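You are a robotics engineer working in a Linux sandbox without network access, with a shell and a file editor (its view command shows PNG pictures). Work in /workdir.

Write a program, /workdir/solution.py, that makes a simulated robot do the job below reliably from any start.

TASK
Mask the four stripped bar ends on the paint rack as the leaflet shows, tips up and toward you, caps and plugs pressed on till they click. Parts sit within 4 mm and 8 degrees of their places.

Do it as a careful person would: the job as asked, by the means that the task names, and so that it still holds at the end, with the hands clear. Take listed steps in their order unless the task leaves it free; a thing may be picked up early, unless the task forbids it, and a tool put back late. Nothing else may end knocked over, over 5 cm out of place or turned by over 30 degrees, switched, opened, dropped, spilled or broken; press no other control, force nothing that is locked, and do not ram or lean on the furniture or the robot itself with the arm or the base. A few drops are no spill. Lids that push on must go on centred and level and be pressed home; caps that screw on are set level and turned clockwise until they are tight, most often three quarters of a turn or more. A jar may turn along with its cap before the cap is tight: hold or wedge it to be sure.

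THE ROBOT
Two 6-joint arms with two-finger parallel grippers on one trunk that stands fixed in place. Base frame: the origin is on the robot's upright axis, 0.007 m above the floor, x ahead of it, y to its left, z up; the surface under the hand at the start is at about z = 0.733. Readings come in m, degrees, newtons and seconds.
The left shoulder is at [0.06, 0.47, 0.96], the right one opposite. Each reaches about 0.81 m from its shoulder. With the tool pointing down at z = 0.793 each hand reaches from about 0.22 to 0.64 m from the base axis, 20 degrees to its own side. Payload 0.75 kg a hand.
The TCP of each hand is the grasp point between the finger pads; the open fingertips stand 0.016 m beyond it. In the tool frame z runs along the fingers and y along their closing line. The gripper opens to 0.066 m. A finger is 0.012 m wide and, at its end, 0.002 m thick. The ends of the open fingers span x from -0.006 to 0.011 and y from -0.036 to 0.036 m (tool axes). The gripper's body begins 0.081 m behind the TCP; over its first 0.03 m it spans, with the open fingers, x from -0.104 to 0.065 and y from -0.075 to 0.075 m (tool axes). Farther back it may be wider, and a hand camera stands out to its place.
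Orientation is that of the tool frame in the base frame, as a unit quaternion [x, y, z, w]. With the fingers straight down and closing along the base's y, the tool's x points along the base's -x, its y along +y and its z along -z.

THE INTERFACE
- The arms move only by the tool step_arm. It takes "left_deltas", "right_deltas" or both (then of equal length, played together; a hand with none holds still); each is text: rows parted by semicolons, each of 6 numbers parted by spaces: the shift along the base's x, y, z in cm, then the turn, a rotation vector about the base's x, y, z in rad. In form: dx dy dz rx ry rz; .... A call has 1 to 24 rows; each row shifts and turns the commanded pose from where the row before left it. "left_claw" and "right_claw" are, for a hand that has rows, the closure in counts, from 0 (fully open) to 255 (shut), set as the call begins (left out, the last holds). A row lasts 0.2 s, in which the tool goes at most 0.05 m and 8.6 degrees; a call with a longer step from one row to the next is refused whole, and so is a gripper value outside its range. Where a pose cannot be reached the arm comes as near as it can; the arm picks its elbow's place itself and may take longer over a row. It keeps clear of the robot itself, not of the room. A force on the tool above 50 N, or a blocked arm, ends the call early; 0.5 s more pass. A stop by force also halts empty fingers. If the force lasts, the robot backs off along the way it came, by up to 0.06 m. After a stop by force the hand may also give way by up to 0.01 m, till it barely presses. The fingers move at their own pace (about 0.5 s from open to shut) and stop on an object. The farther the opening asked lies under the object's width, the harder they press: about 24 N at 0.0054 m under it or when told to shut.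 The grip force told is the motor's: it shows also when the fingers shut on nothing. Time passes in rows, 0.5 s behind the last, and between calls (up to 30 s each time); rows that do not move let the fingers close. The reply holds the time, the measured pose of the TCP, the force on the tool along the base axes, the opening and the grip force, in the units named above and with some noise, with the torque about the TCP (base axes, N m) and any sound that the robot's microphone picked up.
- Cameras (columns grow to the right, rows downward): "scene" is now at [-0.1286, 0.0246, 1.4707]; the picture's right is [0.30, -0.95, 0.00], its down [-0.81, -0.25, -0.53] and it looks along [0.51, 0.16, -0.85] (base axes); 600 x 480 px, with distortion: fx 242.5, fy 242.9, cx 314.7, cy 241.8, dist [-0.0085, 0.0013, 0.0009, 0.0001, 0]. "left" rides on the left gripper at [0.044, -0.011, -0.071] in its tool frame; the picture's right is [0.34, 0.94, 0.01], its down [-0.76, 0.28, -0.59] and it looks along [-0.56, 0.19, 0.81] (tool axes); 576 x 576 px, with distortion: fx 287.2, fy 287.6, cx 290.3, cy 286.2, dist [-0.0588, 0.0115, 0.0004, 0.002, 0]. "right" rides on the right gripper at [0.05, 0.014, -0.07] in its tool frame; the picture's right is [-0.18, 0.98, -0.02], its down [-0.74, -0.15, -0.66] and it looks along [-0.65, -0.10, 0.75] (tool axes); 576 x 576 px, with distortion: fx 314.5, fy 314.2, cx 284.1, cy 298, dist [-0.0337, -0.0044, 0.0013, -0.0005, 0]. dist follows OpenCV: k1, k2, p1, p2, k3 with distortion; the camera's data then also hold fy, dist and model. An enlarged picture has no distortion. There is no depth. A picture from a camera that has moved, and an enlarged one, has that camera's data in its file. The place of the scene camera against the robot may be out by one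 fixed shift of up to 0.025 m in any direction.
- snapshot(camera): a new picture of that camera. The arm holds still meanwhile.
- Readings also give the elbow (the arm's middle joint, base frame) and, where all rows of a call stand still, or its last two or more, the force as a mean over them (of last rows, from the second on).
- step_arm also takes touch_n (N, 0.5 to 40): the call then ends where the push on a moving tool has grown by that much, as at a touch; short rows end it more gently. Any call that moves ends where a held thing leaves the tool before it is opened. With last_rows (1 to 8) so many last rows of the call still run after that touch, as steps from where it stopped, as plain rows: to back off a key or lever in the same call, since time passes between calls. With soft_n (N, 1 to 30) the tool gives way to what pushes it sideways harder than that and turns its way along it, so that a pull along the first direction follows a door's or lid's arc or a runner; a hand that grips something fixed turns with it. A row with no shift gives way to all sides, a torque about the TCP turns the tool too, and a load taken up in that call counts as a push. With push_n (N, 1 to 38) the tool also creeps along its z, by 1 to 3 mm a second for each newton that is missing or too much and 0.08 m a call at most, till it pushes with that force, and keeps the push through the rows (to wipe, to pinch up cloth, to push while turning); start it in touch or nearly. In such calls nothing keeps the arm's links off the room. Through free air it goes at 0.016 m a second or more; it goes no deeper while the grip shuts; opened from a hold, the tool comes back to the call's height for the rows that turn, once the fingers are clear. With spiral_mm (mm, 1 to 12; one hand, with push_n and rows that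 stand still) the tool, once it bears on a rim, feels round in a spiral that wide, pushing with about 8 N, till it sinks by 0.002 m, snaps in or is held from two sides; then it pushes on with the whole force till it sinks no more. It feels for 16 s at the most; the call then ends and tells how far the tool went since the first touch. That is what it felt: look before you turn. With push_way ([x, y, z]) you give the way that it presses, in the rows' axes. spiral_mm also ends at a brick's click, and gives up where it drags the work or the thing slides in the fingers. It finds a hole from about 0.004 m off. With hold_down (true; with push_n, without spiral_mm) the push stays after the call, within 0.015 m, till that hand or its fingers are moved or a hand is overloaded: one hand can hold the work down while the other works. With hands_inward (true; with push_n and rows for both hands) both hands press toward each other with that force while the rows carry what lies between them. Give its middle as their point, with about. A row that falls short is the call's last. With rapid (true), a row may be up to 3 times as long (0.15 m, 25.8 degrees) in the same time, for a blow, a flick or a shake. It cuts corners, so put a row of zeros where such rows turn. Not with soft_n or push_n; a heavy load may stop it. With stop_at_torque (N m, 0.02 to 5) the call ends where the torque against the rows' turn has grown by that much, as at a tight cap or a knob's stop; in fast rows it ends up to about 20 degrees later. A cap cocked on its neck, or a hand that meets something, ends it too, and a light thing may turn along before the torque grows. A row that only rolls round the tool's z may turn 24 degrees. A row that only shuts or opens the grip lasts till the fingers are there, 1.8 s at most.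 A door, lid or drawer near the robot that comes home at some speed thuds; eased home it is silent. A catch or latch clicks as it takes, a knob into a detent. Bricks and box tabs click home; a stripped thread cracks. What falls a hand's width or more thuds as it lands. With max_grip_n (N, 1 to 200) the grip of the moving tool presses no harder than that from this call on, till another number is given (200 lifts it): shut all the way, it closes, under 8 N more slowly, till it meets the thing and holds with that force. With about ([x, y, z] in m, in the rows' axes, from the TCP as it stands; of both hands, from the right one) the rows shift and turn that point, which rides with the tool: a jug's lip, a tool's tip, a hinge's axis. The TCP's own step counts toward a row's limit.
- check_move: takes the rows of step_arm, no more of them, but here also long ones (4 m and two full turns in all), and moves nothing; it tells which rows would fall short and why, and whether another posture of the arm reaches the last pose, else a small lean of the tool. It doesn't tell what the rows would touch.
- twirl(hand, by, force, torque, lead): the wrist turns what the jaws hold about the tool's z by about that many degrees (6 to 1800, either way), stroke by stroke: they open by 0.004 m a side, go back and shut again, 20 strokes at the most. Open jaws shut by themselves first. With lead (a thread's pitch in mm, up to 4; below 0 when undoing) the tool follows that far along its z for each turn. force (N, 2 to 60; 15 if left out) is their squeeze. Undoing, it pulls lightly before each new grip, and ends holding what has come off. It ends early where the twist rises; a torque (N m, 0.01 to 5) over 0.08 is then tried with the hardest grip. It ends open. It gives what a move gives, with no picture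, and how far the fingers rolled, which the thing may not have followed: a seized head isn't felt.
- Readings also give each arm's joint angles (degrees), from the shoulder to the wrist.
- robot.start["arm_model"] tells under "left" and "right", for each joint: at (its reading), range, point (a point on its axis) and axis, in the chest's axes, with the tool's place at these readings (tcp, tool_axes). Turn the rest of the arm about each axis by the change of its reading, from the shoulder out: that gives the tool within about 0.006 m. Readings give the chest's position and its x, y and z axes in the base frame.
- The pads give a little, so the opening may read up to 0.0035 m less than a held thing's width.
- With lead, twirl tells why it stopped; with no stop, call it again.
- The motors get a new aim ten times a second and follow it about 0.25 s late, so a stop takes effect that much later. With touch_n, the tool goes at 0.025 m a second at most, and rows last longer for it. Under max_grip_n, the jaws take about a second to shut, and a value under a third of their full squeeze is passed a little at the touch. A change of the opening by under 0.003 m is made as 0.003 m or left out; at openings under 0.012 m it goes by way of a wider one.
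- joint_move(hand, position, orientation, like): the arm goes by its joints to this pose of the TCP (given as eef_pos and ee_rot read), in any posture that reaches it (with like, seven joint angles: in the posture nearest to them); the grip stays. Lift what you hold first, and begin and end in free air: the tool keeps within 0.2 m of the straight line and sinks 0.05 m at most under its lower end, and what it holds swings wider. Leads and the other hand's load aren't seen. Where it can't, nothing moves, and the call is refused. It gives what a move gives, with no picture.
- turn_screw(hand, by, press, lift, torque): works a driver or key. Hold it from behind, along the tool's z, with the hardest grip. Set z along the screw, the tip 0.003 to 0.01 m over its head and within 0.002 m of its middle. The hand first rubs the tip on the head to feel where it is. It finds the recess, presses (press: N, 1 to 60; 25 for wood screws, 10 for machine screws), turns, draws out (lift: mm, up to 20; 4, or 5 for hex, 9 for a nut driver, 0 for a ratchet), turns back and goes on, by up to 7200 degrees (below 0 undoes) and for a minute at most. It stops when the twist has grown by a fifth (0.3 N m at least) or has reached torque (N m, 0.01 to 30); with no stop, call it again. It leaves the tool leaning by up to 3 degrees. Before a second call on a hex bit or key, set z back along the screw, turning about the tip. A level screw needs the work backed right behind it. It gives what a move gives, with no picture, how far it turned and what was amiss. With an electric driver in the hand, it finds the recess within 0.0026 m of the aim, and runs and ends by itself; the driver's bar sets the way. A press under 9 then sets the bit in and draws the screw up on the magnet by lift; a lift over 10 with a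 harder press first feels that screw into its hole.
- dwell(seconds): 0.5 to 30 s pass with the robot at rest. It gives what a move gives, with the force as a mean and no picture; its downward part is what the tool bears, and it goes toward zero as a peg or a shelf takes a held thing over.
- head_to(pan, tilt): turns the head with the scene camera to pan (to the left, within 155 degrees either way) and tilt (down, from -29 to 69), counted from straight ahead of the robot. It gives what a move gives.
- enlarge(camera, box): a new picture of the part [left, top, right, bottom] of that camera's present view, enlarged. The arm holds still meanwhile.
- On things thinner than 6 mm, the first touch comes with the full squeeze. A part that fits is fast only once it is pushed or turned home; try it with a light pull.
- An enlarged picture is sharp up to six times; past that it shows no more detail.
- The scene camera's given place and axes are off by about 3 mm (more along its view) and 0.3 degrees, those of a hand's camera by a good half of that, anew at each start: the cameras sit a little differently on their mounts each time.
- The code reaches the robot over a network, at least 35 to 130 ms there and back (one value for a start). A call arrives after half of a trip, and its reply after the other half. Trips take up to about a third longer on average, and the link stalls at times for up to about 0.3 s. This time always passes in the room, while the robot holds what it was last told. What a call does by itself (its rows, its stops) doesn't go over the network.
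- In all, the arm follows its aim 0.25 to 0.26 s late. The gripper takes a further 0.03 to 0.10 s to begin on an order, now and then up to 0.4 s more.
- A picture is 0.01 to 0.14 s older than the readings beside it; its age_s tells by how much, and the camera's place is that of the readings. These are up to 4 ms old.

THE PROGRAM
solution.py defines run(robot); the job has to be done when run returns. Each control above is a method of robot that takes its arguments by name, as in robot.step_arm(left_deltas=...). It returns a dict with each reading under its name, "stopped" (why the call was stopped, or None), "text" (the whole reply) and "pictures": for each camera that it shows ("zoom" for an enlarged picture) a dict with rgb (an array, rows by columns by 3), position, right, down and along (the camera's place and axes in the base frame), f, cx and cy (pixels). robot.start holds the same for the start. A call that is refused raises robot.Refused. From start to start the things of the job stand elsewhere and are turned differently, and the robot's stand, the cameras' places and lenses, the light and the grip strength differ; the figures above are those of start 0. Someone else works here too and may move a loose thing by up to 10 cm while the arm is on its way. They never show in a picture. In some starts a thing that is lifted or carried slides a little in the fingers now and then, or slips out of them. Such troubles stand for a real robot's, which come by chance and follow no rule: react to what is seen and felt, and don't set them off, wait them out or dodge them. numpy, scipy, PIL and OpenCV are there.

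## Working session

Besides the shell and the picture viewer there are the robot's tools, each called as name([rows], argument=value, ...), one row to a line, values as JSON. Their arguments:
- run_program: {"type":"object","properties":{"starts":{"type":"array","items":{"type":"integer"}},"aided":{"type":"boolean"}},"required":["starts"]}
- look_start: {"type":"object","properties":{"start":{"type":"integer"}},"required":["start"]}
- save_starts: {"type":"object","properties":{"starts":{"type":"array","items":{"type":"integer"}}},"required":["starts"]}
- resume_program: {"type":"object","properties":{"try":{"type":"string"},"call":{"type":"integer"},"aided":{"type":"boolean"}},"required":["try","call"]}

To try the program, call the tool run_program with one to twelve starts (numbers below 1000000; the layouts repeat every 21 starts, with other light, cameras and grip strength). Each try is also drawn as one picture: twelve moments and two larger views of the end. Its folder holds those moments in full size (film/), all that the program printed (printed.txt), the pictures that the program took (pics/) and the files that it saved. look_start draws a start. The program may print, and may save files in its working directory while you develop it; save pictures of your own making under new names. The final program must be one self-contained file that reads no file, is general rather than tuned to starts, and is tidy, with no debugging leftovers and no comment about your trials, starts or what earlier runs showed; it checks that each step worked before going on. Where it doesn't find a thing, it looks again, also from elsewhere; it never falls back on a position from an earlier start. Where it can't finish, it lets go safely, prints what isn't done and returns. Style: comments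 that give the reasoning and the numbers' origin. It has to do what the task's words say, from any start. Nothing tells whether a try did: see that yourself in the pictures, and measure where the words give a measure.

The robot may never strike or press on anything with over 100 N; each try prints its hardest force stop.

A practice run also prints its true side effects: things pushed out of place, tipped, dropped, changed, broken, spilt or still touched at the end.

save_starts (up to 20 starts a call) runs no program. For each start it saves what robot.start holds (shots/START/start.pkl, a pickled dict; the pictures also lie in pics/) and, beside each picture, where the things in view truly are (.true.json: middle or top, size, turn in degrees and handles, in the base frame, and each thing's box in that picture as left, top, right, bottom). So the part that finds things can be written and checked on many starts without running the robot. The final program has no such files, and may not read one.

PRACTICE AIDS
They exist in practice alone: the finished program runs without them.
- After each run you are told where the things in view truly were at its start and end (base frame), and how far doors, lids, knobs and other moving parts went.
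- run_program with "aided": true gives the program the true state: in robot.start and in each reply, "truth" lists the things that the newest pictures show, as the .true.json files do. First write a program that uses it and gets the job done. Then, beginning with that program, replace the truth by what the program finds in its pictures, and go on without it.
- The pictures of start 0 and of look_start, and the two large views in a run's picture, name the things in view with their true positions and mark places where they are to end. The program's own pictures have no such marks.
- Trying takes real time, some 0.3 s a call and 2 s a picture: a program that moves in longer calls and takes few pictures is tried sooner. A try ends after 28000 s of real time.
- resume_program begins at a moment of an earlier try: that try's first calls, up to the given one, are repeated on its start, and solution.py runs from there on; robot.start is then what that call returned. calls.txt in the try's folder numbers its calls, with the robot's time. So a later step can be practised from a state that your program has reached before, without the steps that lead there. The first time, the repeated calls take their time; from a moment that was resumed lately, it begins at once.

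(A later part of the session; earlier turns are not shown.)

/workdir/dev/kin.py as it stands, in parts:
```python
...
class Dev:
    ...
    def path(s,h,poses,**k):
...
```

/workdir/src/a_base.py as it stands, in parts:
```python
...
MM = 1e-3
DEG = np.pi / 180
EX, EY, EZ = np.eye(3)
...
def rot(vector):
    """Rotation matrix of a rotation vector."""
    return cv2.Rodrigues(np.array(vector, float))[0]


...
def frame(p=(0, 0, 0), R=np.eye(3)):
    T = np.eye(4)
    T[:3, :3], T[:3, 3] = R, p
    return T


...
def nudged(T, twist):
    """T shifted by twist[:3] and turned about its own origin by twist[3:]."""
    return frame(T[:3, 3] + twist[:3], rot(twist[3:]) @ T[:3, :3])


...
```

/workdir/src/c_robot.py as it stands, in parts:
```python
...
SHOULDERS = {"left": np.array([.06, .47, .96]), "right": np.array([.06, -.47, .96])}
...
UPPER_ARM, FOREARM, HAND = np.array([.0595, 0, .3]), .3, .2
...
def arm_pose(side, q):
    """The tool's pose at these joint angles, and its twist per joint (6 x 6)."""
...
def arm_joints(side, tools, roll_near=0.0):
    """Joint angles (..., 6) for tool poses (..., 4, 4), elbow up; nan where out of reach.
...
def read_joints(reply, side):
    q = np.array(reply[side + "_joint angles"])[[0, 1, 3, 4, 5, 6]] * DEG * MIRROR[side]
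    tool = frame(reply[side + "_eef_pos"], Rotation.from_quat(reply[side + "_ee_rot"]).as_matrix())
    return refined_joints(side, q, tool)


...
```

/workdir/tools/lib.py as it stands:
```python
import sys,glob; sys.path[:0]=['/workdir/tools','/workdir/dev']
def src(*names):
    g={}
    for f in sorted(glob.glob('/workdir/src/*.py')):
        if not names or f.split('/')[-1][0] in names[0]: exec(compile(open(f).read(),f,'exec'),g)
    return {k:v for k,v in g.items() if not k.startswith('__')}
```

View /workdir/tmp/m.png

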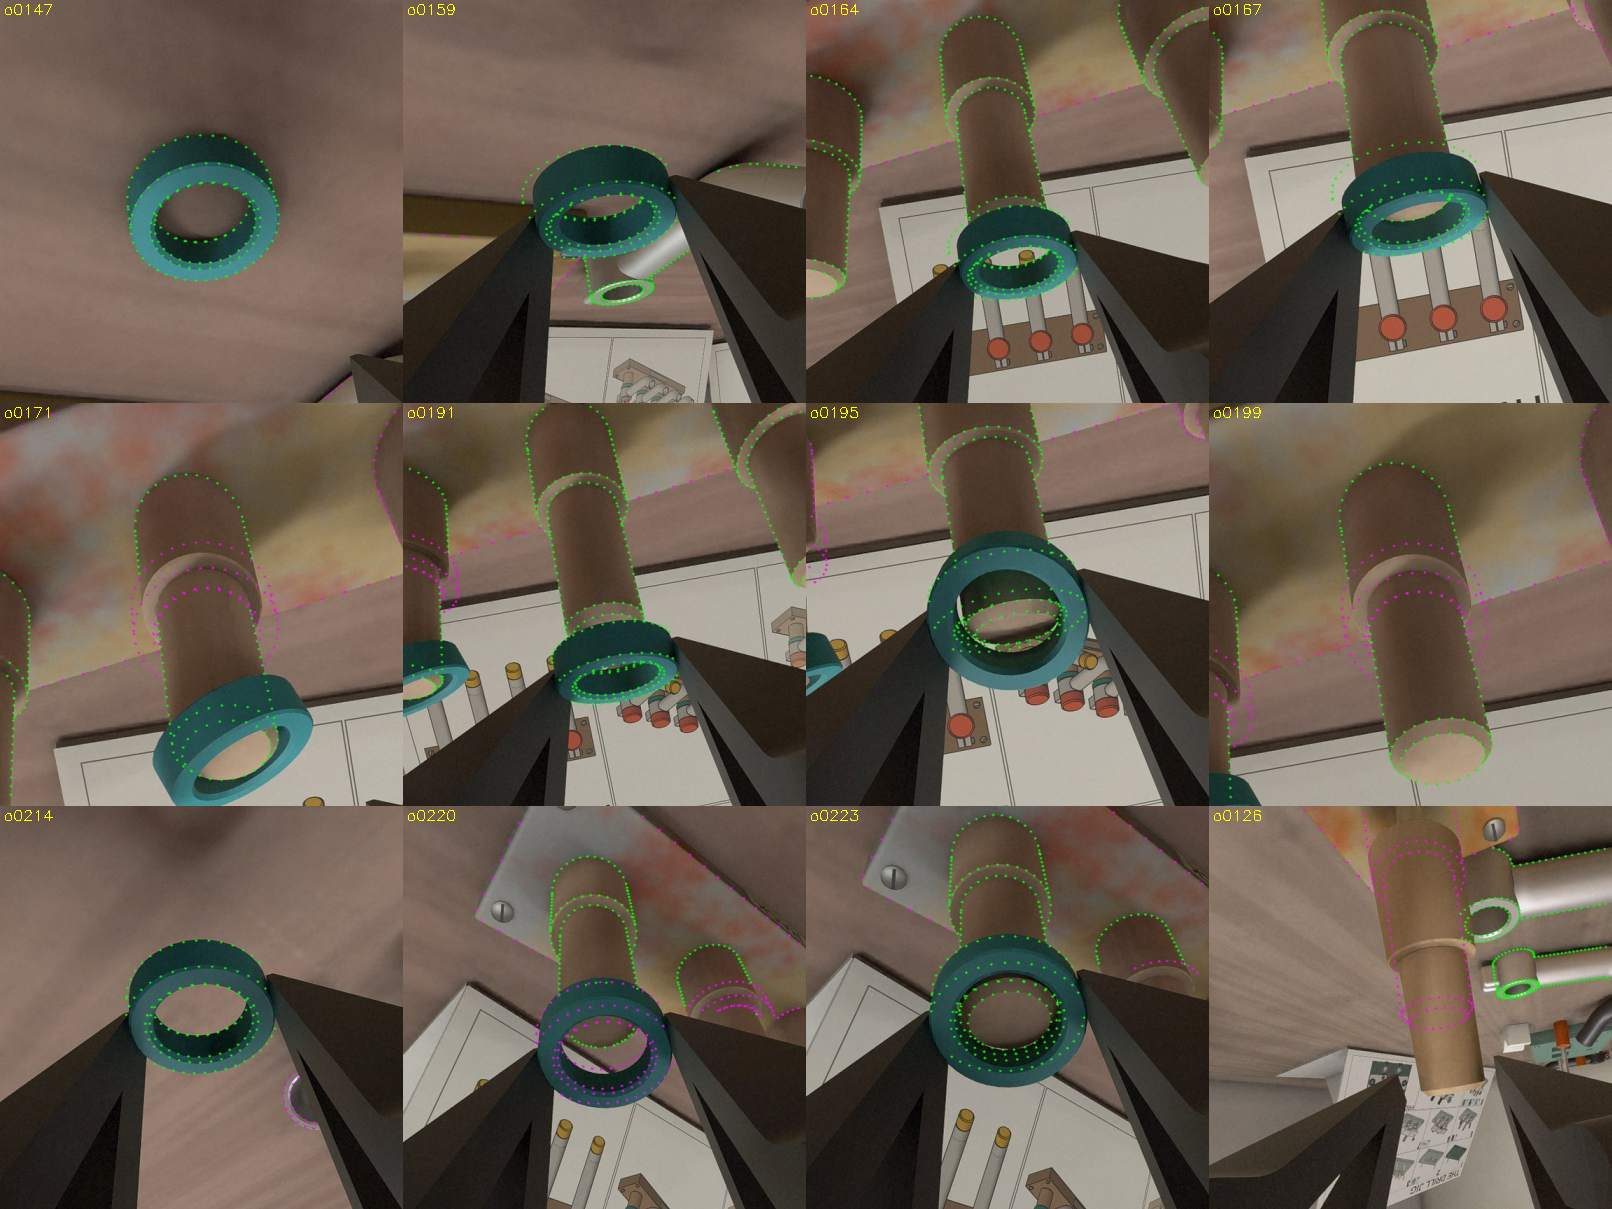

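```bash
cd /workdir && cat > tmp/sysid.py <<'E'
import sys,pickle;sys.path.insert(0,'/workdir/tools')
from lib import *;globals().update(src())
np.set_printoptions(suppress=True,linewidth=200,precision=2)
from scipy.optimize import least_squares
def load(run,st,side):
    L=pickle.load(open(f'/workdir/runs/{run}/log.pkl','rb'));S=pickle.load(open(f'/workdir/shots/{st}/start.pkl','rb'))
    C=frame(S[side+'_eef_pos'],np.diag([-1.,1,-1]));out=[]
    for i,(n,k,r) in enumerate(L):
        if n=='step_arm' and side+'_deltas' in k:
            if r['stopped']: break
            rows=np.array([[float(x) for x in a.split()] for a in k[side+'_deltas'].split(';')]);rows[:,:3]/=100
            Cs=[]
            for w in rows: C=nudged(C,w);Cs.append(C)
            out.append((i+1,np.array(Cs),read_joints(r,side),r))
    return read_joints(S,side),out
if __name__=='__main__':
  for run,st in (('010_start3',3),):
    q0,D=load(run,st,'right');qp=q0
    for n,Cs,q,r in D[8:95]:
        c=arm_joints('right',Cs[-1],q[3])
        print(n,len(Cs),'q',(q/DEG).round(),'dq',(q-qp)/DEG,'lead',(c-q)/DEG);qp=q
E
python tmp/sysid.py
```

```text
35 14 q [ 34.  27. 100. -17.  34.  37.] dq [ -8.18  11.47  19.7  -17.37 -51.45  -4.89] lead [ 0.23  0.79 -0.61 -0.41 -1.21  0.87]
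37 2 q [ 34.  27.  98. -16.  34.  37.] dq [-0.03  0.14 -1.07  1.12 -0.38 -0.47] lead [ 0.27  0.69 -0.61 -0.9  -0.99  1.11]
38 2 q [ 34.  27.  98. -16.  34.  37.] dq [-0.   -0.01 -0.07 -0.22  0.18 -0.21] lead [ 0.26  0.69 -0.63 -1.26 -0.5   1.43]
39 2 q [ 34.  27.  98. -17.  34.  37.] dq [-0.01  0.01 -0.13 -0.63  0.42  0.28] lead [ 0.29  0.67 -0.55 -0.83 -0.66  1.42]
40 2 q [ 35.  27.  98. -17.  34.  37.] dq [ 0.12 -0.02 -0.    0.54 -0.14  0.1 ] lead [ 0.23  0.69  0.05 -0.98 -1.02  1.52]
41 2 q [ 34.  27.  98. -17.  34.  37.] dq [-0.11  0.01 -0.01 -0.18 -0.15 -0.08] lead [-0.03  0.68  0.35 -1.05 -0.87  1.42]
42 2 q [ 34.  27.  99. -17.  34.  38.] dq [ 0.04  0.04  0.51 -0.37 -0.01  0.48] lead [ 0.19  0.64 -0.07 -0.69 -0.38  1.05]
43 6 q [ 34.  31. 100. -20.  28.  41.] dq [ 0.01  4.1   1.31 -2.88 -5.69  3.58] lead [-0.1   0.91 -0.03 -0.94 -0.84  1.05]
44 2 q [ 34.  31. 100. -20.  28.  40.] dq [-0.16  0.1   0.11  0.35 -0.6  -0.75] lead [-0.06  0.81  0.14 -1.43 -1.02  1.56]
45 2 q [ 34.  31. 100. -20.  27.  41.] dq [-0.01  0.01  0.13 -0.53 -0.39  0.27] lead [-0.05  0.81  0.01 -0.9  -0.62  1.29]
46 6 q [ 34.  26.  99. -17.  34.  37.] dq [-0.03 -5.11 -1.53  3.28  6.19 -3.7 ] lead [-0.01 -1.45 -0.83 -0.18 -0.2   0.53]
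48 12 q [31. 45. 63.  2. 49. -2.] dq [ -3.58  18.78 -35.8   18.83  15.26 -38.59] lead [-0.1   0.49 -1.14 -0.13 -0.01  0.3 ]
50 2 q [31. 45. 64.  2. 47. -1.] dq [ 0.05  0.06  0.72 -0.32 -1.42  0.17] lead [ 0.23  0.26 -0.1  -0.52 -0.53  0.47]
52 2 q [31. 45. 64.  2. 47. -1.] dq [-0.01  0.01  0.26  0.   -0.45 -0.06] lead [ 0.29  0.23  0.37 -0.76 -1.08  0.67]
53 2 q [31. 45. 64.  1. 46. -1.] dq [ 0.15 -0.    0.42 -0.71 -0.61  0.44] lead [ 0.22  0.25  0.42 -0.32 -1.04  0.41]
54 2 q [31. 45. 65.  1. 46. -1.] dq [ 0.01  0.03  0.33  0.09 -0.22 -0.12] lead [-0.12  0.21  0.21  0.11 -0.89  0.23]
55 2 q [31. 45. 64.  2. 46. -2.] dq [-0.15  0.09 -0.34  0.72  0.42 -0.5 ] lead [-0.04  0.15 -0.53 -0.3  -0.75  0.61]
56 2 q [31. 45. 64.  2. 46. -2.] dq [-0.01 -0.   -0.15  0.01 -0.06 -0.02] lead [ 0.29  0.17 -0.52 -0.77 -1.    1.02]
57 3 q [31. 45. 65.  1. 45. -1.] dq [ 0.08  0.3   0.43 -0.41 -1.34  0.28] lead [ 0.28  0.93  0.32 -0.72 -0.68  1.07]
59 6 q [31. 46. 65.  1. 43. -1.] dq [ 0.03  0.46  0.7  -0.09 -1.91  0.22] lead [ 0.09  2.56  0.29 -0.4  -0.8   0.93]
60 2 q [31. 46. 65.  1. 43. -1.] dq [ 0.   -0.03  0.    0.08  0.12 -0.13] lead [ 0.09  2.58  0.28 -0.48 -0.92  1.06]
61 6 q [31. 42. 68.  1. 43. -1.] dq [-0.01 -3.54  2.63 -0.07 -0.6  -0.08] lead [ 0.11 -0.18 -5.17 -0.62  5.63  1.17]
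63 24 q [  2.  45.  70.   2. 105.   2.] dq [-28.39   2.39   1.96   1.16  62.64   3.88] lead [-0.06  3.27 -3.   -0.26  3.14  0.52]
64 1 q [  2.  45.  70.   2. 105.   3.] dq [-0.01  0.02  0.18  0.02 -0.24  0.05] lead [-0.05  3.25 -3.18 -0.28  3.38  0.47]
66 2 q [  2.  45.  71.   2. 104.   2.] dq [-0.14  0.14  0.33 -0.34 -0.87 -0.5 ] lead [-0.03  3.11 -3.33 -0.17  3.62  0.67]
67 7 q [  2.  50.  71.   2. 100.   2.] dq [ 0.07  4.95  0.17  0.03 -4.61 -0.01] lead [ 0.22  3.43 -4.64  0.05  3.75  0.68]
68 2 q [ 2. 50. 71.  2. 99.  2.] dq [ 0.01  0.03  0.05 -0.01 -0.88 -0.  ] lead [-0.08  3.36 -3.93  0.14  3.95  0.68]
69 2 q [ 2. 50. 71.  2. 99.  2.] dq [-0.    0.    0.03  0.06 -0.06  0.  ] lead [-0.07  3.36 -3.95  0.08  4.01  0.67]
70 6 q [  2.  45.  70.   2. 104.   2.] dq [-0.01 -4.66 -1.21  0.14  5.53  0.31] lead [-0.06  0.89 -4.1  -0.04  3.92  0.63]
72 24 q [ 24.  43.  49. -13.  92. -72.] dq [ 21.55  -1.97 -20.75 -15.24 -12.7  -74.39] lead [ 1.41  0.21  0.36 -3.79 -1.07  2.09]
73 23 q [  42.   52.   57.  -32.   48. -123.] dq [ 18.36   8.37   8.01 -19.33 -43.56 -50.94] lead [ 0.69 -1.23  4.46 -7.02 -4.93  7.56]
75 2 q [  42.   51.   59.  -35.   45. -119.] dq [ 0.24 -0.85  2.44 -2.81 -3.1   3.75] lead [ 0.86 -3.33  4.48 -8.61 -4.84  9.14]
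76 2 q [  43.   51.   59.  -36.   45. -118.] dq [ 0.39  0.01 -0.07 -0.87  0.36  0.9 ] lead [ 0.68 -3.32  3.72 -8.14 -4.64  8.55]
77 2 q [  43.   51.   59.  -36.   45. -118.] dq [-0.08 -0.17  0.07 -0.02 -0.53 -0.13] lead [ 0.35 -3.14  3.63 -7.66 -4.68  8.15]
78 2 q [  43.   51.   59.  -35.   45. -119.] dq [-0.08  0.04  0.09  0.5   0.08 -0.61] lead [ 0.31 -3.21  4.6  -7.85 -4.82  8.5 ]
79 2 q [  42.   51.   59.  -35.   45. -119.] dq [-0.23  0.01 -0.02  0.17 -0.05 -0.3 ] lead [ 0.49 -3.2   4.64 -8.3  -4.73  9.16]
80 2 q [  43.   51.   60.  -35.   45. -119.] dq [ 0.05 -0.01  0.27 -0.08  0.02  0.39] lead [ 0.88 -3.2   4.41 -8.49 -4.25  9.31]
81 2 q [  43.   51.   60.  -36.   45. -118.] dq [ 0.19 -0.01 -0.08 -0.45  0.05  0.62] lead [ 0.81 -3.17  3.54 -8.34 -4.31  8.95]
83 2 q [  43.   51.   60.  -36.   44. -117.] dq [-0.03 -0.08  0.81 -0.67 -0.9   0.97] lead [ 0.53 -3.04  4.03 -8.37 -4.42  8.83]
84 2 q [  43.   51.   60.  -36.   44. -117.] dq [0. 0. 0. 0. 0. 0.] lead [ 0.5  -3.02  4.   -8.21 -4.66  8.6 ]
85 2 q [  43.   51.   60.  -36.   43. -118.] dq [ 0.03 -0.04  0.13  0.01 -0.42 -0.13] lead [ 0.44 -2.98  3.88 -8.28 -4.5   8.63]
86 2 q [  43.   51.   60.  -36.   44. -118.] dq [-0.09  0.01 -0.2   0.23  0.31 -0.55] lead [ 0.46 -2.99  3.39 -8.39 -4.34  9.  ]
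87 3 q [  43.   52.   60.  -37.   43. -117.] dq [ 0.08  1.35 -0.12 -0.93 -0.5   1.2 ] lead [ 0.74 -0.57  3.27 -8.5  -4.45  9.28]
89 5 q [  43.   53.   61.  -39.   42. -115.] dq [ 0.04  1.22  0.47 -1.46 -1.51  2.21] lead [ 0.71 -0.17  3.83 -8.66 -4.23  9.45]
90 2 q [  43.   53.   61.  -39.   42. -114.] dq [-0.   -0.01  0.01 -0.24 -0.02  0.24] lead [ 0.71 -0.16  3.82 -8.42 -4.21  9.21]
91 6 q [  43.   50.   59.  -35.   46. -119.] dq [ 0.   -3.26 -1.98  3.72  4.47 -4.78] lead [ 0.73 -3.6   3.81 -7.53 -4.7   8.13]
93 19 q [51. 35. 78. -1. 54.  2.] dq [  7.76 -14.48  19.1   33.87   8.   121.42] lead [ 0.2   0.16 -3.7   0.14  4.98  1.01]
95 2 q [50. 35. 81.  0. 50.  1.] dq [-0.29 -0.02  2.99  1.54 -4.56 -1.08] lead [-0.19 -0.03 -3.42  0.04  4.25  0.49]
96 2 q [50. 35. 81.  1. 48. -0.] dq [-0.36 -0.03  0.68  0.55 -1.45 -1.28] lead [-0.03 -0.05 -3.43 -0.35  4.36  0.89]
97 2 q [50. 35. 82.  1. 48. -0.] dq [ 0.07 -0.06  0.24 -0.18 -0.21  0.14] lead [ 0.26 -0.01 -3.52 -0.52  4.38  1.03]
98 2 q [50. 35. 82.  1. 48. -0.] dq [ 0.01 -0.02  0.02 -0.02  0.13 -0.1 ] lead [ 0.29  0.02 -4.19 -0.57  4.56  1.25]
99 2 q [50. 35. 82.  1. 48.  0.] dq [ 0.01 -0.02 -0.04 -0.08 -0.21  0.23] lead [ 0.32  0.04 -4.4  -0.56  4.41  1.21]
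100 2 q [50. 35. 82.  0. 48.  0.] dq [ 0.08 -0.05 -0.02 -0.04 -0.03  0.1 ] lead [ 0.25  0.09 -4.39 -0.42  4.9   1.03]
101 6 q [50. 38. 84.  0. 42.  0.] dq [-0.06  3.22  2.69 -0.07 -5.96 -0.08] lead [-0.02  2.11 -3.37 -0.33  4.22  1.1 ]
102 2 q [50. 38. 84.  1. 41. -0.] dq [-0.05  0.04 -0.13  0.18 -0.43 -0.26] lead [ 0.04  2.12 -4.33 -0.46  4.38  1.4 ]
103 2 q [50. 38. 84.  1. 41.  0.] dq [-0.    0.03 -0.05 -0.08 -0.54  0.41] lead [ 0.04  2.09 -4.28 -0.37  4.93  0.99]
104 6 q [50. 34. 82.  1. 47.  0.] dq [-0.   -4.43 -1.77  0.01  6.38 -0.11] lead [ 0.04  0.04 -4.68 -0.3   5.07  1.02]
106 10 q [ 25.  43.  64.   6.  58. -19.] dq [-24.89   8.77 -18.1    5.67  11.15 -19.19] lead [ 0.37  2.64 -4.68 -1.63  4.81  1.97]
108 3 q [ 25.  43.  65.   6.  57. -19.] dq [ 0.04  0.6   0.95 -0.22 -1.76 -0.29] lead [ 0.67  2.7  -4.76 -2.    4.86  2.36]
109 2 q [ 25.  44.  65.   6.  57. -19.] dq [ 0.02  0.15 -0.01 -0.15 -0.11  0.04] lead [ 0.65  2.65 -5.85 -2.12  5.03  2.64]
110 2 q [ 25.  44.  65.   6.  57. -19.] dq [-0.01 -0.01 -0.59 -0.11  0.6   0.58] lead [ 0.66  2.71 -5.75 -2.11  5.19  2.3 ]
112 2 q [ 25.  44.  65.   6.  56. -19.] dq [ 0.    0.01  0.86 -0.   -1.31 -0.04] lead [ 0.67  2.56 -4.84 -2.03  5.06  2.25]
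113 3 q [ 25.  44.  66.   6.  55. -19.] dq [ 0.03  0.2   0.5   0.   -1.1  -0.1 ] lead [ 0.67  2.95 -4.73 -1.93  5.07  2.21]
115 6 q [ 25.  45.  67.   6.  52. -19.] dq [ 0.02  1.66  1.24  0.18 -2.57 -0.29] lead [ 0.29  2.96 -4.8  -1.92  5.08  2.25]
116 2 q [ 25.  45.  67.   6.  52. -19.] dq [ 0.   -0.    0.02 -0.17 -0.04  0.04] lead [ 0.28  2.96 -4.82 -1.75  5.12  2.21]
117 6 q [ 25.  43.  64.   5.  59. -19.] dq [-0.01 -2.62 -3.61 -0.22  6.58  0.4 ] lead [ 0.34  0.06 -5.2  -1.93  4.9   2.27]
119 15 q [ 70.  56.  54. -34.  29.  44.] dq [ 44.7   13.03  -9.46 -39.29 -30.24  63.  ] lead [-0.13  1.82 -4.69  6.29  4.71 -5.68]
121 2 q [ 70.  56.  53. -32.  29.  43.] dq [-0.06  0.18 -0.71  1.5   0.11 -1.03] lead [-0.39  1.79 -5.69  6.53  5.16 -5.79]
122 2 q [ 70.  56.  53. -32.  29.  43.] dq [-0.01  0.01 -0.24  0.21  0.31 -0.18] lead [-0.38  1.81 -5.91  6.94  5.13 -6.26]
123 2 q [ 70.  56.  52. -31.  29.  41.] dq [ 0.01  0.2  -1.02  1.53  0.17 -1.91] lead [-0.23  1.65 -5.19  6.1   4.62 -5.08]
124 2 q [ 70.  56.  53. -31.  29.  42.] dq [-0.01  0.03  0.47 -0.34 -0.    0.89] lead [-0.21  1.52 -4.51  5.83  5.05 -5.18]
125 6 q [ 70.  59.  55. -36.  24.  48.] dq [-0.14  3.11  1.9  -5.42 -4.79  5.71] lead [-0.31  1.64 -4.41  7.48  4.5  -6.73]
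126 2 q [ 70.  59.  55. -38.  24.  50.] dq [-0.02  0.12  0.47 -1.64 -0.75  1.71] lead [-0.37  1.57 -4.36  8.85  4.25 -8.11]
127 2 q [ 70.  60.  55. -37.  24.  48.] dq [-0.02  0.07 -0.39  1.39  0.14 -1.42] lead [-0.21  1.62 -5.32  8.08  4.67 -7.24]
128 2 q [ 70.  60.  54. -37.  24.  48.] dq [-0.01  0.05 -0.43  0.06  0.28 -0.01] lead [-0.03  1.59 -5.14  7.66  4.51 -6.96]
129 2 q [ 70.  60.  55. -37.  23.  49.] dq [ 0.02  0.01  0.51 -0.98 -0.64  0.92] lead [-0.01  1.47 -4.58  8.5   4.73 -7.74]
130 2 q [ 70.  60.  55. -37.  23.  49.] dq [ 0.01  0.01 -0.    0.01  0.01 -0.19] lead [-0.02  1.46 -4.58  8.49  4.72 -7.55]
131 6 q [ 70.  55.  53. -31.  28.  42.] dq [ 0.07 -4.12 -1.47  6.51  4.63 -6.7 ] lead [-0.1  -0.84 -5.53  6.26  5.02 -5.71]
133 11 q [ 46.  55.  52. -43.  39.  60.] dq [-23.98  -0.72  -0.95 -11.61  10.62  17.73] lead [-0.6   1.85 -4.89  6.97  3.72 -6.16]
135 4 q [ 45.  56.  52. -41.  37.  60.] dq [-0.41  1.19 -0.1   1.18 -1.3   0.17] lead [-0.64  1.83 -5.4   6.71  3.62 -6.04]
136 2 q [ 45.  56.  52. -42.  37.  60.] dq [-0.14  0.11  0.03 -0.3  -0.28 -0.13] lead [-0.54  1.62 -4.38  6.28  3.59 -5.68]
138 2 q [ 45.  56.  52. -42.  37.  60.] dq [ 0.02  0.01  0.17 -0.48 -0.02  0.31] lead [-0.24  1.57 -4.07  6.34  3.15 -5.49]
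139 2 q [ 45.  56.  52. -42.  37.  60.] dq [ 0.09  0.12  0.01 -0.03 -0.19  0.07] lead [-0.29  1.4  -3.67  6.23  2.75 -5.22]
140 3 q [ 45.  57.  53. -44.  36.  62.] dq [-0.05  0.33  0.65 -1.77 -1.24  1.73] lead [-0.33  1.79 -3.9   7.13  3.08 -5.76]
142 6 q [ 45.  57.  53. -46.  34.  64.] dq [-0.09  0.92 -0.21 -1.96 -1.14  2.36] lead [-0.15  3.09 -4.55  8.17  3.06 -6.4 ]
143 2 q [ 45.  57.  53. -47.  35.  65.] dq [ 0.08  0.02 -0.04 -0.64  0.14  0.55] lead [-0.23  3.07 -4.51  8.81  2.92 -6.96]
144 6 q [ 45.  55.  52. -40.  38.  58.] dq [-0.   -2.27 -1.17  6.76  3.67 -6.62] lead [-0.24 -1.18 -4.64  5.68  3.54 -4.94]
```

```bash
cd /workdir && grep -v "None \[\"[a-z]* joints allow a turn about the tool's z of: \[[-0-9., ]*\]\"\]$" runs/010_start3/say.txt | cut -c1-330 | awk '$1>=46 && $1<=66'; python - <<'E'
import pickle
L=pickle.load(open('/workdir/runs/010_start3/log.pkl','rb'))
for i in (58,59,60):
    print(L[i][1]);print([l for l in L[i][2]['text'].split('\n') if not l.startswith(('left','chest','head'))])
E
```

```text
  46   74.9    line [ 0.4979 -0.2105  0.8481] [ 1.4 -0.1  0.1] [ 0.  -0.2 -0.3] F [-1.6 -1.2 -9.4] w 19.2/21.5
  47   74.9    see right spindle2:73/0 bar2:69/7 cap3:75/2 rack2:93/1  wob [ 0.4  0.1 -0.2] [-0.  0. -0.] | spindle2 moved [-1.1 -0.2 -0.5] [ 0.2 -0.3 -0.1]
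  47   74.9  mount right spindle2 carry(right 1.2 pitch 24 from [ 0.499 -0.21   0.748] to [ 0.593 -0.15   0.763]) 1
  48   78.0    travel right [ 0.592 -0.151  0.861] [-1.6  0.3 -8.4] [0.2 1.  0. ] q [31. 45. 63.  1. 49. -2.] cpu 0.0
  49   78.0    see right rack2:82/1 spindle2:73/0 bar1:72/1  wob [ 0.2 -0.  -0.1] [-0. -0.  0.] | spindle2 moved [-0.1 -0.   0. ] [ 0.  0. -0.]
  50   79.1    line [ 0.5918 -0.1504  0.8492] [-0.1 -0.1  0.3] [ 0.1  0.2 -0.1] F [7.5 3.1 3.7] w 19.2/21.3
  50   79.1    settle 0 [-0.1 -0.1  0.3] [ 0.1  0.2 -0.1] q [31. 45. 63.  1. 47. -1.]
  51   79.1    see right spindle2:72/0 rack2:81/1 bar1:76/3  wob [0.3 0.1 0. ] [-0. -0. -0.] | spindle2 moved [-0.  -0.   0.1] [ 0.  0. -0.]
  56   84.2    settle 5 [0.2 0.3 0.6] [ 0.3 -0.1  0.1] q [31. 45. 64.  1. 46. -2.]
  57   85.3    line [ 0.5916 -0.1505  0.8372] [1.6 0.9 5. ] [ 0.4 -0.7  0.1] F [ 9.4  4.  10.6] w 19.2/21.0
  58   85.3    see right rack2:79/0 spindle2:73/14  wob [ 0.3  0.  -0.1] [-0. -0.  0.] | spindle2 moved [ 0.3  0.  -0.2] [0.  0.5 0.1]
  59   87.2    line [ 0.5916 -0.1505  0.8181] [ 2.8  1.8 17.3] [ 0.7 -1.4 -0.1] F [ 0.6  0.6 22.8] w 19.2/20.8
  60   89.0    !! None ["right hand out of reach, approached as far as the arm can: row 1 (row 1: the arm can't take that pose from this posture; short by 0.0 m and 3.0 degrees)", "right joints allow a turn about the tool's z of: [170.0, -170.0]"]
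  60   89.0    grip 30.2 F [2.9 2.2 0.2] w 30.0/0.1
  61   90.9    line [ 0.594  -0.1487  0.8786] [ -3.5  -2.5 -20.8] [ 0.7 -1.3  0.1] F [ 2.4  0.9 -7.4] w 30.0/0.2
  62   90.9    see right rack2:90/2 spindle2:78/1  wob [ 0.2  0.  -0.4] [-0. -0.  0.] | spindle2 moved [-0.2 -0.1  1.7] [ 0.2 -0.3 -0. ]
  62   90.9  PLAN (spindle0,carry(right 1.7 pitch -40 from [ 0.45  -0.448  0.749] to [ 0.601 -0.092  0.764]),2) cpu 0.1
  62   90.9  pick right spindle0 carry(right 1.7 pitch -40 from [ 0.45  -0.448  0.749] to [ 0.601 -0.092  0.764])
  64   97.3    travel right [ 0.459 -0.448  0.844] [-1.6  1.8  6.4] [-0.  -0.  -0.2] q [  2.  45.  70.   2. 105.   3.] cpu 0.1
  65   97.3    see right spindle0:80/1  wob [ 0.1 -0.  -0.2] [-0. -0.  0.]
  66   98.4    settle 1 [-1.1 -0.7  2.2] [-0.  -0.4  0.1] q [  2.  45.  70.   2. 104.   2.]
{'right_deltas': '-0.03 -0.01 -0.48 0.002 0.002 -0.002;-0.02 -0.04 -0.47 -0.001 0.003 -0.001;-0.03 -0.06 -0.48 -0.001 0.003 -0.001;-0.02 -0.05 -0.47 -0.001 0.002 -0.001;-0.02 -0.05 -0.48 -0.002 0.003 -0.001;0.00 0.00 0.00 0.000 0.000 0.000'}
['clock: 87.2', 'right_eef_pos: [0.5931, -0.1486, 0.8363]', 'right_ee_rot: [-0.263, 0.939, 0.065, 0.211]', 'right_ft_force: [0.6, 0.6, 22.8]', 'right_ft_torque: [-0.42, 0.34, 0.07]', 'right_grip_width: 0.0192', 'right_gripper_force: 20.8', 'right_joint angles: [30.8, 45.9, 0.0, 65.4, 1.2, 43.2, -1.2]', 'right_elbow: [0.2812, -0.3379, 1.1261]', "right joints allow a turn about the tool's z of: [170.0, -170.0]"]
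{'right_deltas': '0.00 0.00 0.00 0.000 0.000 0.000;0.00 0.00 0.00 0.000 0.000 0.000', 'right_claw': 138}
['clock: 89.0', 'right_eef_pos: [0.5927, -0.1486, 0.8364]', 'right_ee_rot: [-0.264, 0.939, 0.065, 0.21]', 'right_ft_force: [2.9, 2.2, 0.2]', 'right_mean force: [3.03, 2.04, 0.72]', 'right_ft_torque: [-0.16, 0.14, 0.06]', 'right_grip_width: 0.03', 'right_gripper_force: 0.1', 'right_joint angles: [30.8, 45.9, 0.0, 65.4, 1.3, 43.3, -1.3]', 'right_elbow: [0.2812, -0.3379, 1.1261]', "right hand out of reach, approached as far as the arm can: row 1 (row 1: the arm can't take that pose from this posture; short by 0.0 m and 3.0 degrees)", "right joints allow a turn about the tool's z of: [170.0, -170.0]"]
{'right_deltas': '0.74 0.42 4.32 0.027 -0.048 0.001;-0.01 -0.03 0.86 -0.001 -0.001 0.000;-0.02 -0.01 0.86 -0.000 0.000 0.000;-0.03 -0.01 0.87 -0.000 0.000 0.001;-0.02 -0.01 0.86 -0.000 0.000 -0.000;0.00 0.00 0.00 0.000 0.000 0.000'}
['clock: 90.9', 'right_eef_pos: [0.5891, -0.1511, 0.8587]', 'right_ee_rot: [-0.264, 0.936, 0.068, 0.223]', 'right_ft_force: [2.4, 0.9, -7.4]', 'right_ft_torque: [0.27, -0.2, -0.01]', 'right_grip_width: 0.03', 'right_gripper_force: 0.2', 'right_joint angles: [30.8, 42.4, 0.0, 68.0, 1.2, 42.7, -1.4]', 'right_elbow: [0.272, -0.3442, 1.1411]', "right joints allow a turn about the tool's z of: [170.0, -170.0]"]
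```

```bash
cd /workdir && grep -c "out of reach" runs/010_start*/say.txt; cat > tmp/sysid2.py <<'E'
from sysid import *
def grav(q):
    T,J=arm_pose('right',np.r_[0,q[1:]]);sh=SHOULDERS['right'];el=(rot(EY*q[1])@UPPER_ARM);wr=T[:3,3]-HAND*T[:3,2]-sh;z=T[:3,2]
    return el[0],wr[0]-el[0],z[0],np.cross(J[3:,3],z)@-EZ,np.cross(J[3:,4],z)@-EZ
segs=[]
q0,D=load('010_start3',3,'right');segs+=[(q0,[d for d in D if d[0]<=57],0),(None,[d for d in D if d[0]>=61],1)]
q0,D=load('010_start4',4,'right');segs+=[(q0,D,0)]
contact={0:[59],1:[89,115,142,168,196,222,194],2:[54,89,121,123]}
obs=[]
for s,(q0,D,fr) in enumerate(segs):
    for a,b in zip(D,D[1:]):
        n,Cs,q,r=b
        if len(Cs)>8 or n in contact[s]: continue
        obs.append((s,Cs[-1],q,q-a[2],n))
def res(p,show=False):
    out=[];rows=[]
    for s,C,q,dq,n in obs:
        tw=np.r_[p[3*s:3*s+3]*MM,0,0,0];C=nudged(C,tw)
        if s==1: C=C@frame(R=rot(p[9:12]*DEG))
        lead=(arm_joints('right',C,q[3])-q)/DEG;e,f,h,g3,g4=grav(q);sg=np.sign(dq);k=p[30] if s==2 else 1
        t1=e+.7*f+.05*h;t2=.7*f+.05*h
        band=np.array([p[12],p[13]+p[18]*t1,p[14]+p[19]*t2,p[15],p[16],p[17]])*k
        sag=np.array([0,p[20]*t1,p[21]*t2,p[22]*g3,p[23]*g4+p[24],0])
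        r=lead-sg*band-sag;m=abs(dq)>np.array([.1,.3,.2,.2,.2,.2])*DEG
        out+=list((r/[.08,.15,.2,.15,.15,.15])[m]);rows.append(np.where(m,r,np.nan))
        if show and m[1]: print(s,n,(q/DEG).round(),'%.2f t1 %.2f lead %.2f r %.2f'%(dq[1]/DEG,t1,lead[1],r[1]))
    if show: print('rms',np.sqrt(np.nanmean(np.array(rows)**2,0)))
    return np.r_[out,p[:9]/8]
p=np.zeros(31);p[30]=1;p[10]=3
r=least_squares(res,p,loss='soft_l1');res(r.x,True);p=r.x;print(p[:12],'\nband',p[12:20],'sag',p[20:25],'k',p[30])
E
cd tmp && OMP_NUM_THREADS=1 python sysid2.py
```

```text
runs/010_start3/say.txt:1
runs/010_start4/say.txt:0
0 23 [ 30. -14. 117.   0.  77.  10.] 9.00 t1 0.19 lead 0.21 r -0.01
0 43 [ 34.  31. 100. -20.  28.  41.] 4.10 t1 0.38 lead -0.01 r 0.03
0 46 [ 34.  26.  99. -17.  34.  37.] -5.11 t1 0.38 lead -2.21 r 0.04
0 57 [31. 45. 65.  1. 45. -1.] 0.30 t1 0.47 lead 0.30 r 0.47
1 67 [  2.  50.  71.   2. 100.   2.] 4.95 t1 0.42 lead -0.19 r -0.10
1 70 [  2.  45.  70.   2. 104.   2.] -4.66 t1 0.41 lead -2.46 r -0.04
1 75 [  42.   51.   59.  -35.   45. -119.] -0.85 t1 0.49 lead -2.73 r 0.06
1 87 [  43.   52.   60.  -37.   43. -117.] 1.35 t1 0.49 lead -0.18 r 0.01
1 91 [  43.   50.   59.  -35.   46. -119.] -3.26 t1 0.49 lead -2.83 r -0.05
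1 101 [50. 38. 84.  0. 42.  0.] 3.22 t1 0.42 lead -0.36 r -0.26
1 104 [50. 34. 82.  1. 47.  0.] -4.43 t1 0.42 lead -2.41 r 0.04
1 108 [ 25.  43.  65.   6.  57. -19.] 0.60 t1 0.46 lead -0.14 r 0.01
1 117 [ 25.  43.  64.   5.  59. -19.] -2.62 t1 0.46 lead -2.75 r -0.10
1 125 [ 70.  59.  55. -36.  24.  48.] 3.11 t1 0.52 lead -0.28 r -0.06
1 131 [ 70.  55.  53. -31.  28.  42.] -4.12 t1 0.52 lead -2.79 r 0.11
1 135 [ 45.  56.  52. -41.  37.  60.] 1.19 t1 0.51 lead -0.10 r 0.12
1 140 [ 45.  57.  53. -44.  36.  62.] 0.33 t1 0.51 lead -0.02 r 0.20
1 144 [ 45.  55.  52. -40.  38.  58.] -2.27 t1 0.51 lead -3.01 r -0.12
1 151 [ 48.  49.  75. -21.  27.  35.] 5.18 t1 0.47 lead -0.18 r -0.03
1 158 [ 48.  45.  74. -17.  32.  30.] -4.68 t1 0.46 lead -2.71 r -0.05
1 162 [ 38.  46.  62. -28.  53.  61.] 1.64 t1 0.48 lead -0.24 r -0.07
1 163 [ 38.  47.  61. -28.  54.  60.] 0.30 t1 0.48 lead -0.54 r -0.37
1 170 [ 38.  46.  61. -28.  54.  60.] -4.59 t1 0.47 lead -2.71 r -0.01
1 174 [ 59.  56.  55.  16.  30. -22.] 0.30 t1 0.51 lead -0.36 r -0.15
1 176 [ 59.  60.  55.  16.  26. -23.] 4.16 t1 0.51 lead -0.44 r -0.23
1 184 [ 59.  56.  55.  14.  31. -21.] -4.44 t1 0.51 lead -2.97 r -0.09
1 198 [ 44.  55.  46. -34.  59.  65.] -3.59 t1 0.50 lead -2.98 r -0.13
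1 213 [ 35.  13. 127. -24.  38.  95.] -7.55 t1 0.26 lead -1.75 r -0.03
1 217 [ 26.  43.  64.   4.  59. -18.] -1.02 t1 0.46 lead -2.82 r -0.18
2 23 [ 30. -14. 118.   0.  76.  10.] 8.26 t1 0.19 lead 0.47 r 0.28
2 37 [ 37.  23. 104.   3.  37.  -5.] -0.68 t1 0.35 lead -1.60 r 0.48
2 38 [ 37.  28. 106.   3.  31.  -5.] 5.49 t1 0.36 lead 0.29 r 0.35
2 40 [ 37.  23. 104.   3.  38.  -5.] -5.52 t1 0.35 lead -1.79 r 0.30
2 52 [29. 47. 63.  1. 55.  1.] 0.89 t1 0.47 lead 0.19 r 0.41
2 56 [29. 45. 60.  1. 60.  1.] -3.14 t1 0.47 lead -2.39 r 0.24
2 66 [  8.  18. 121.   2.  33.  -4.] 7.46 t1 0.29 lead 0.41 r 0.37
2 71 [  8.  12. 119.   2.  40.  -4.] -6.54 t1 0.29 lead -1.44 r 0.34
2 78 [24. 43. 65.  2. 64. -4.] -0.42 t1 0.45 lead -2.59 r -0.03
2 84 [24. 43. 67.  2. 62. -4.] -0.33 t1 0.45 lead -2.08 r 0.46
2 85 [24. 43. 66.  2. 62. -4.] 0.69 t1 0.45 lead 0.26 r 0.45
2 86 [24. 44. 65.  2. 63. -4.] 0.57 t1 0.46 lead -0.30 r -0.10
2 91 [24. 42. 65.  2. 65. -4.] -3.18 t1 0.45 lead -2.23 r 0.33
2 101 [ 64.  61.  57. -54.  12.  62.] 3.68 t1 0.52 lead -0.33 r -0.04
2 107 [ 64.  57.  57. -42.  14.  50.] -4.74 t1 0.52 lead -3.18 r -0.33
2 111 [ 27.  54.  64.  71.  37. -92.] 2.02 t1 0.49 lead -0.34 r -0.09
2 125 [ 28.  53.  63.  67.  38. -88.] -3.28 t1 0.50 lead -2.85 r -0.10
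rms [0.1  0.23 0.28 0.48 0.25 0.49]
[ 0.92 -2.03  6.98  0.72  0.7   8.27  1.29 -0.35  4.55 -0.29 -3.72 -0.7 ] 
band [0.12 0.48 0.33 0.06 0.16 0.02 1.66 0.54] sag [-3.03 -2.69 -0.14 -0.24  0.05] k 0.9561434064166128
```

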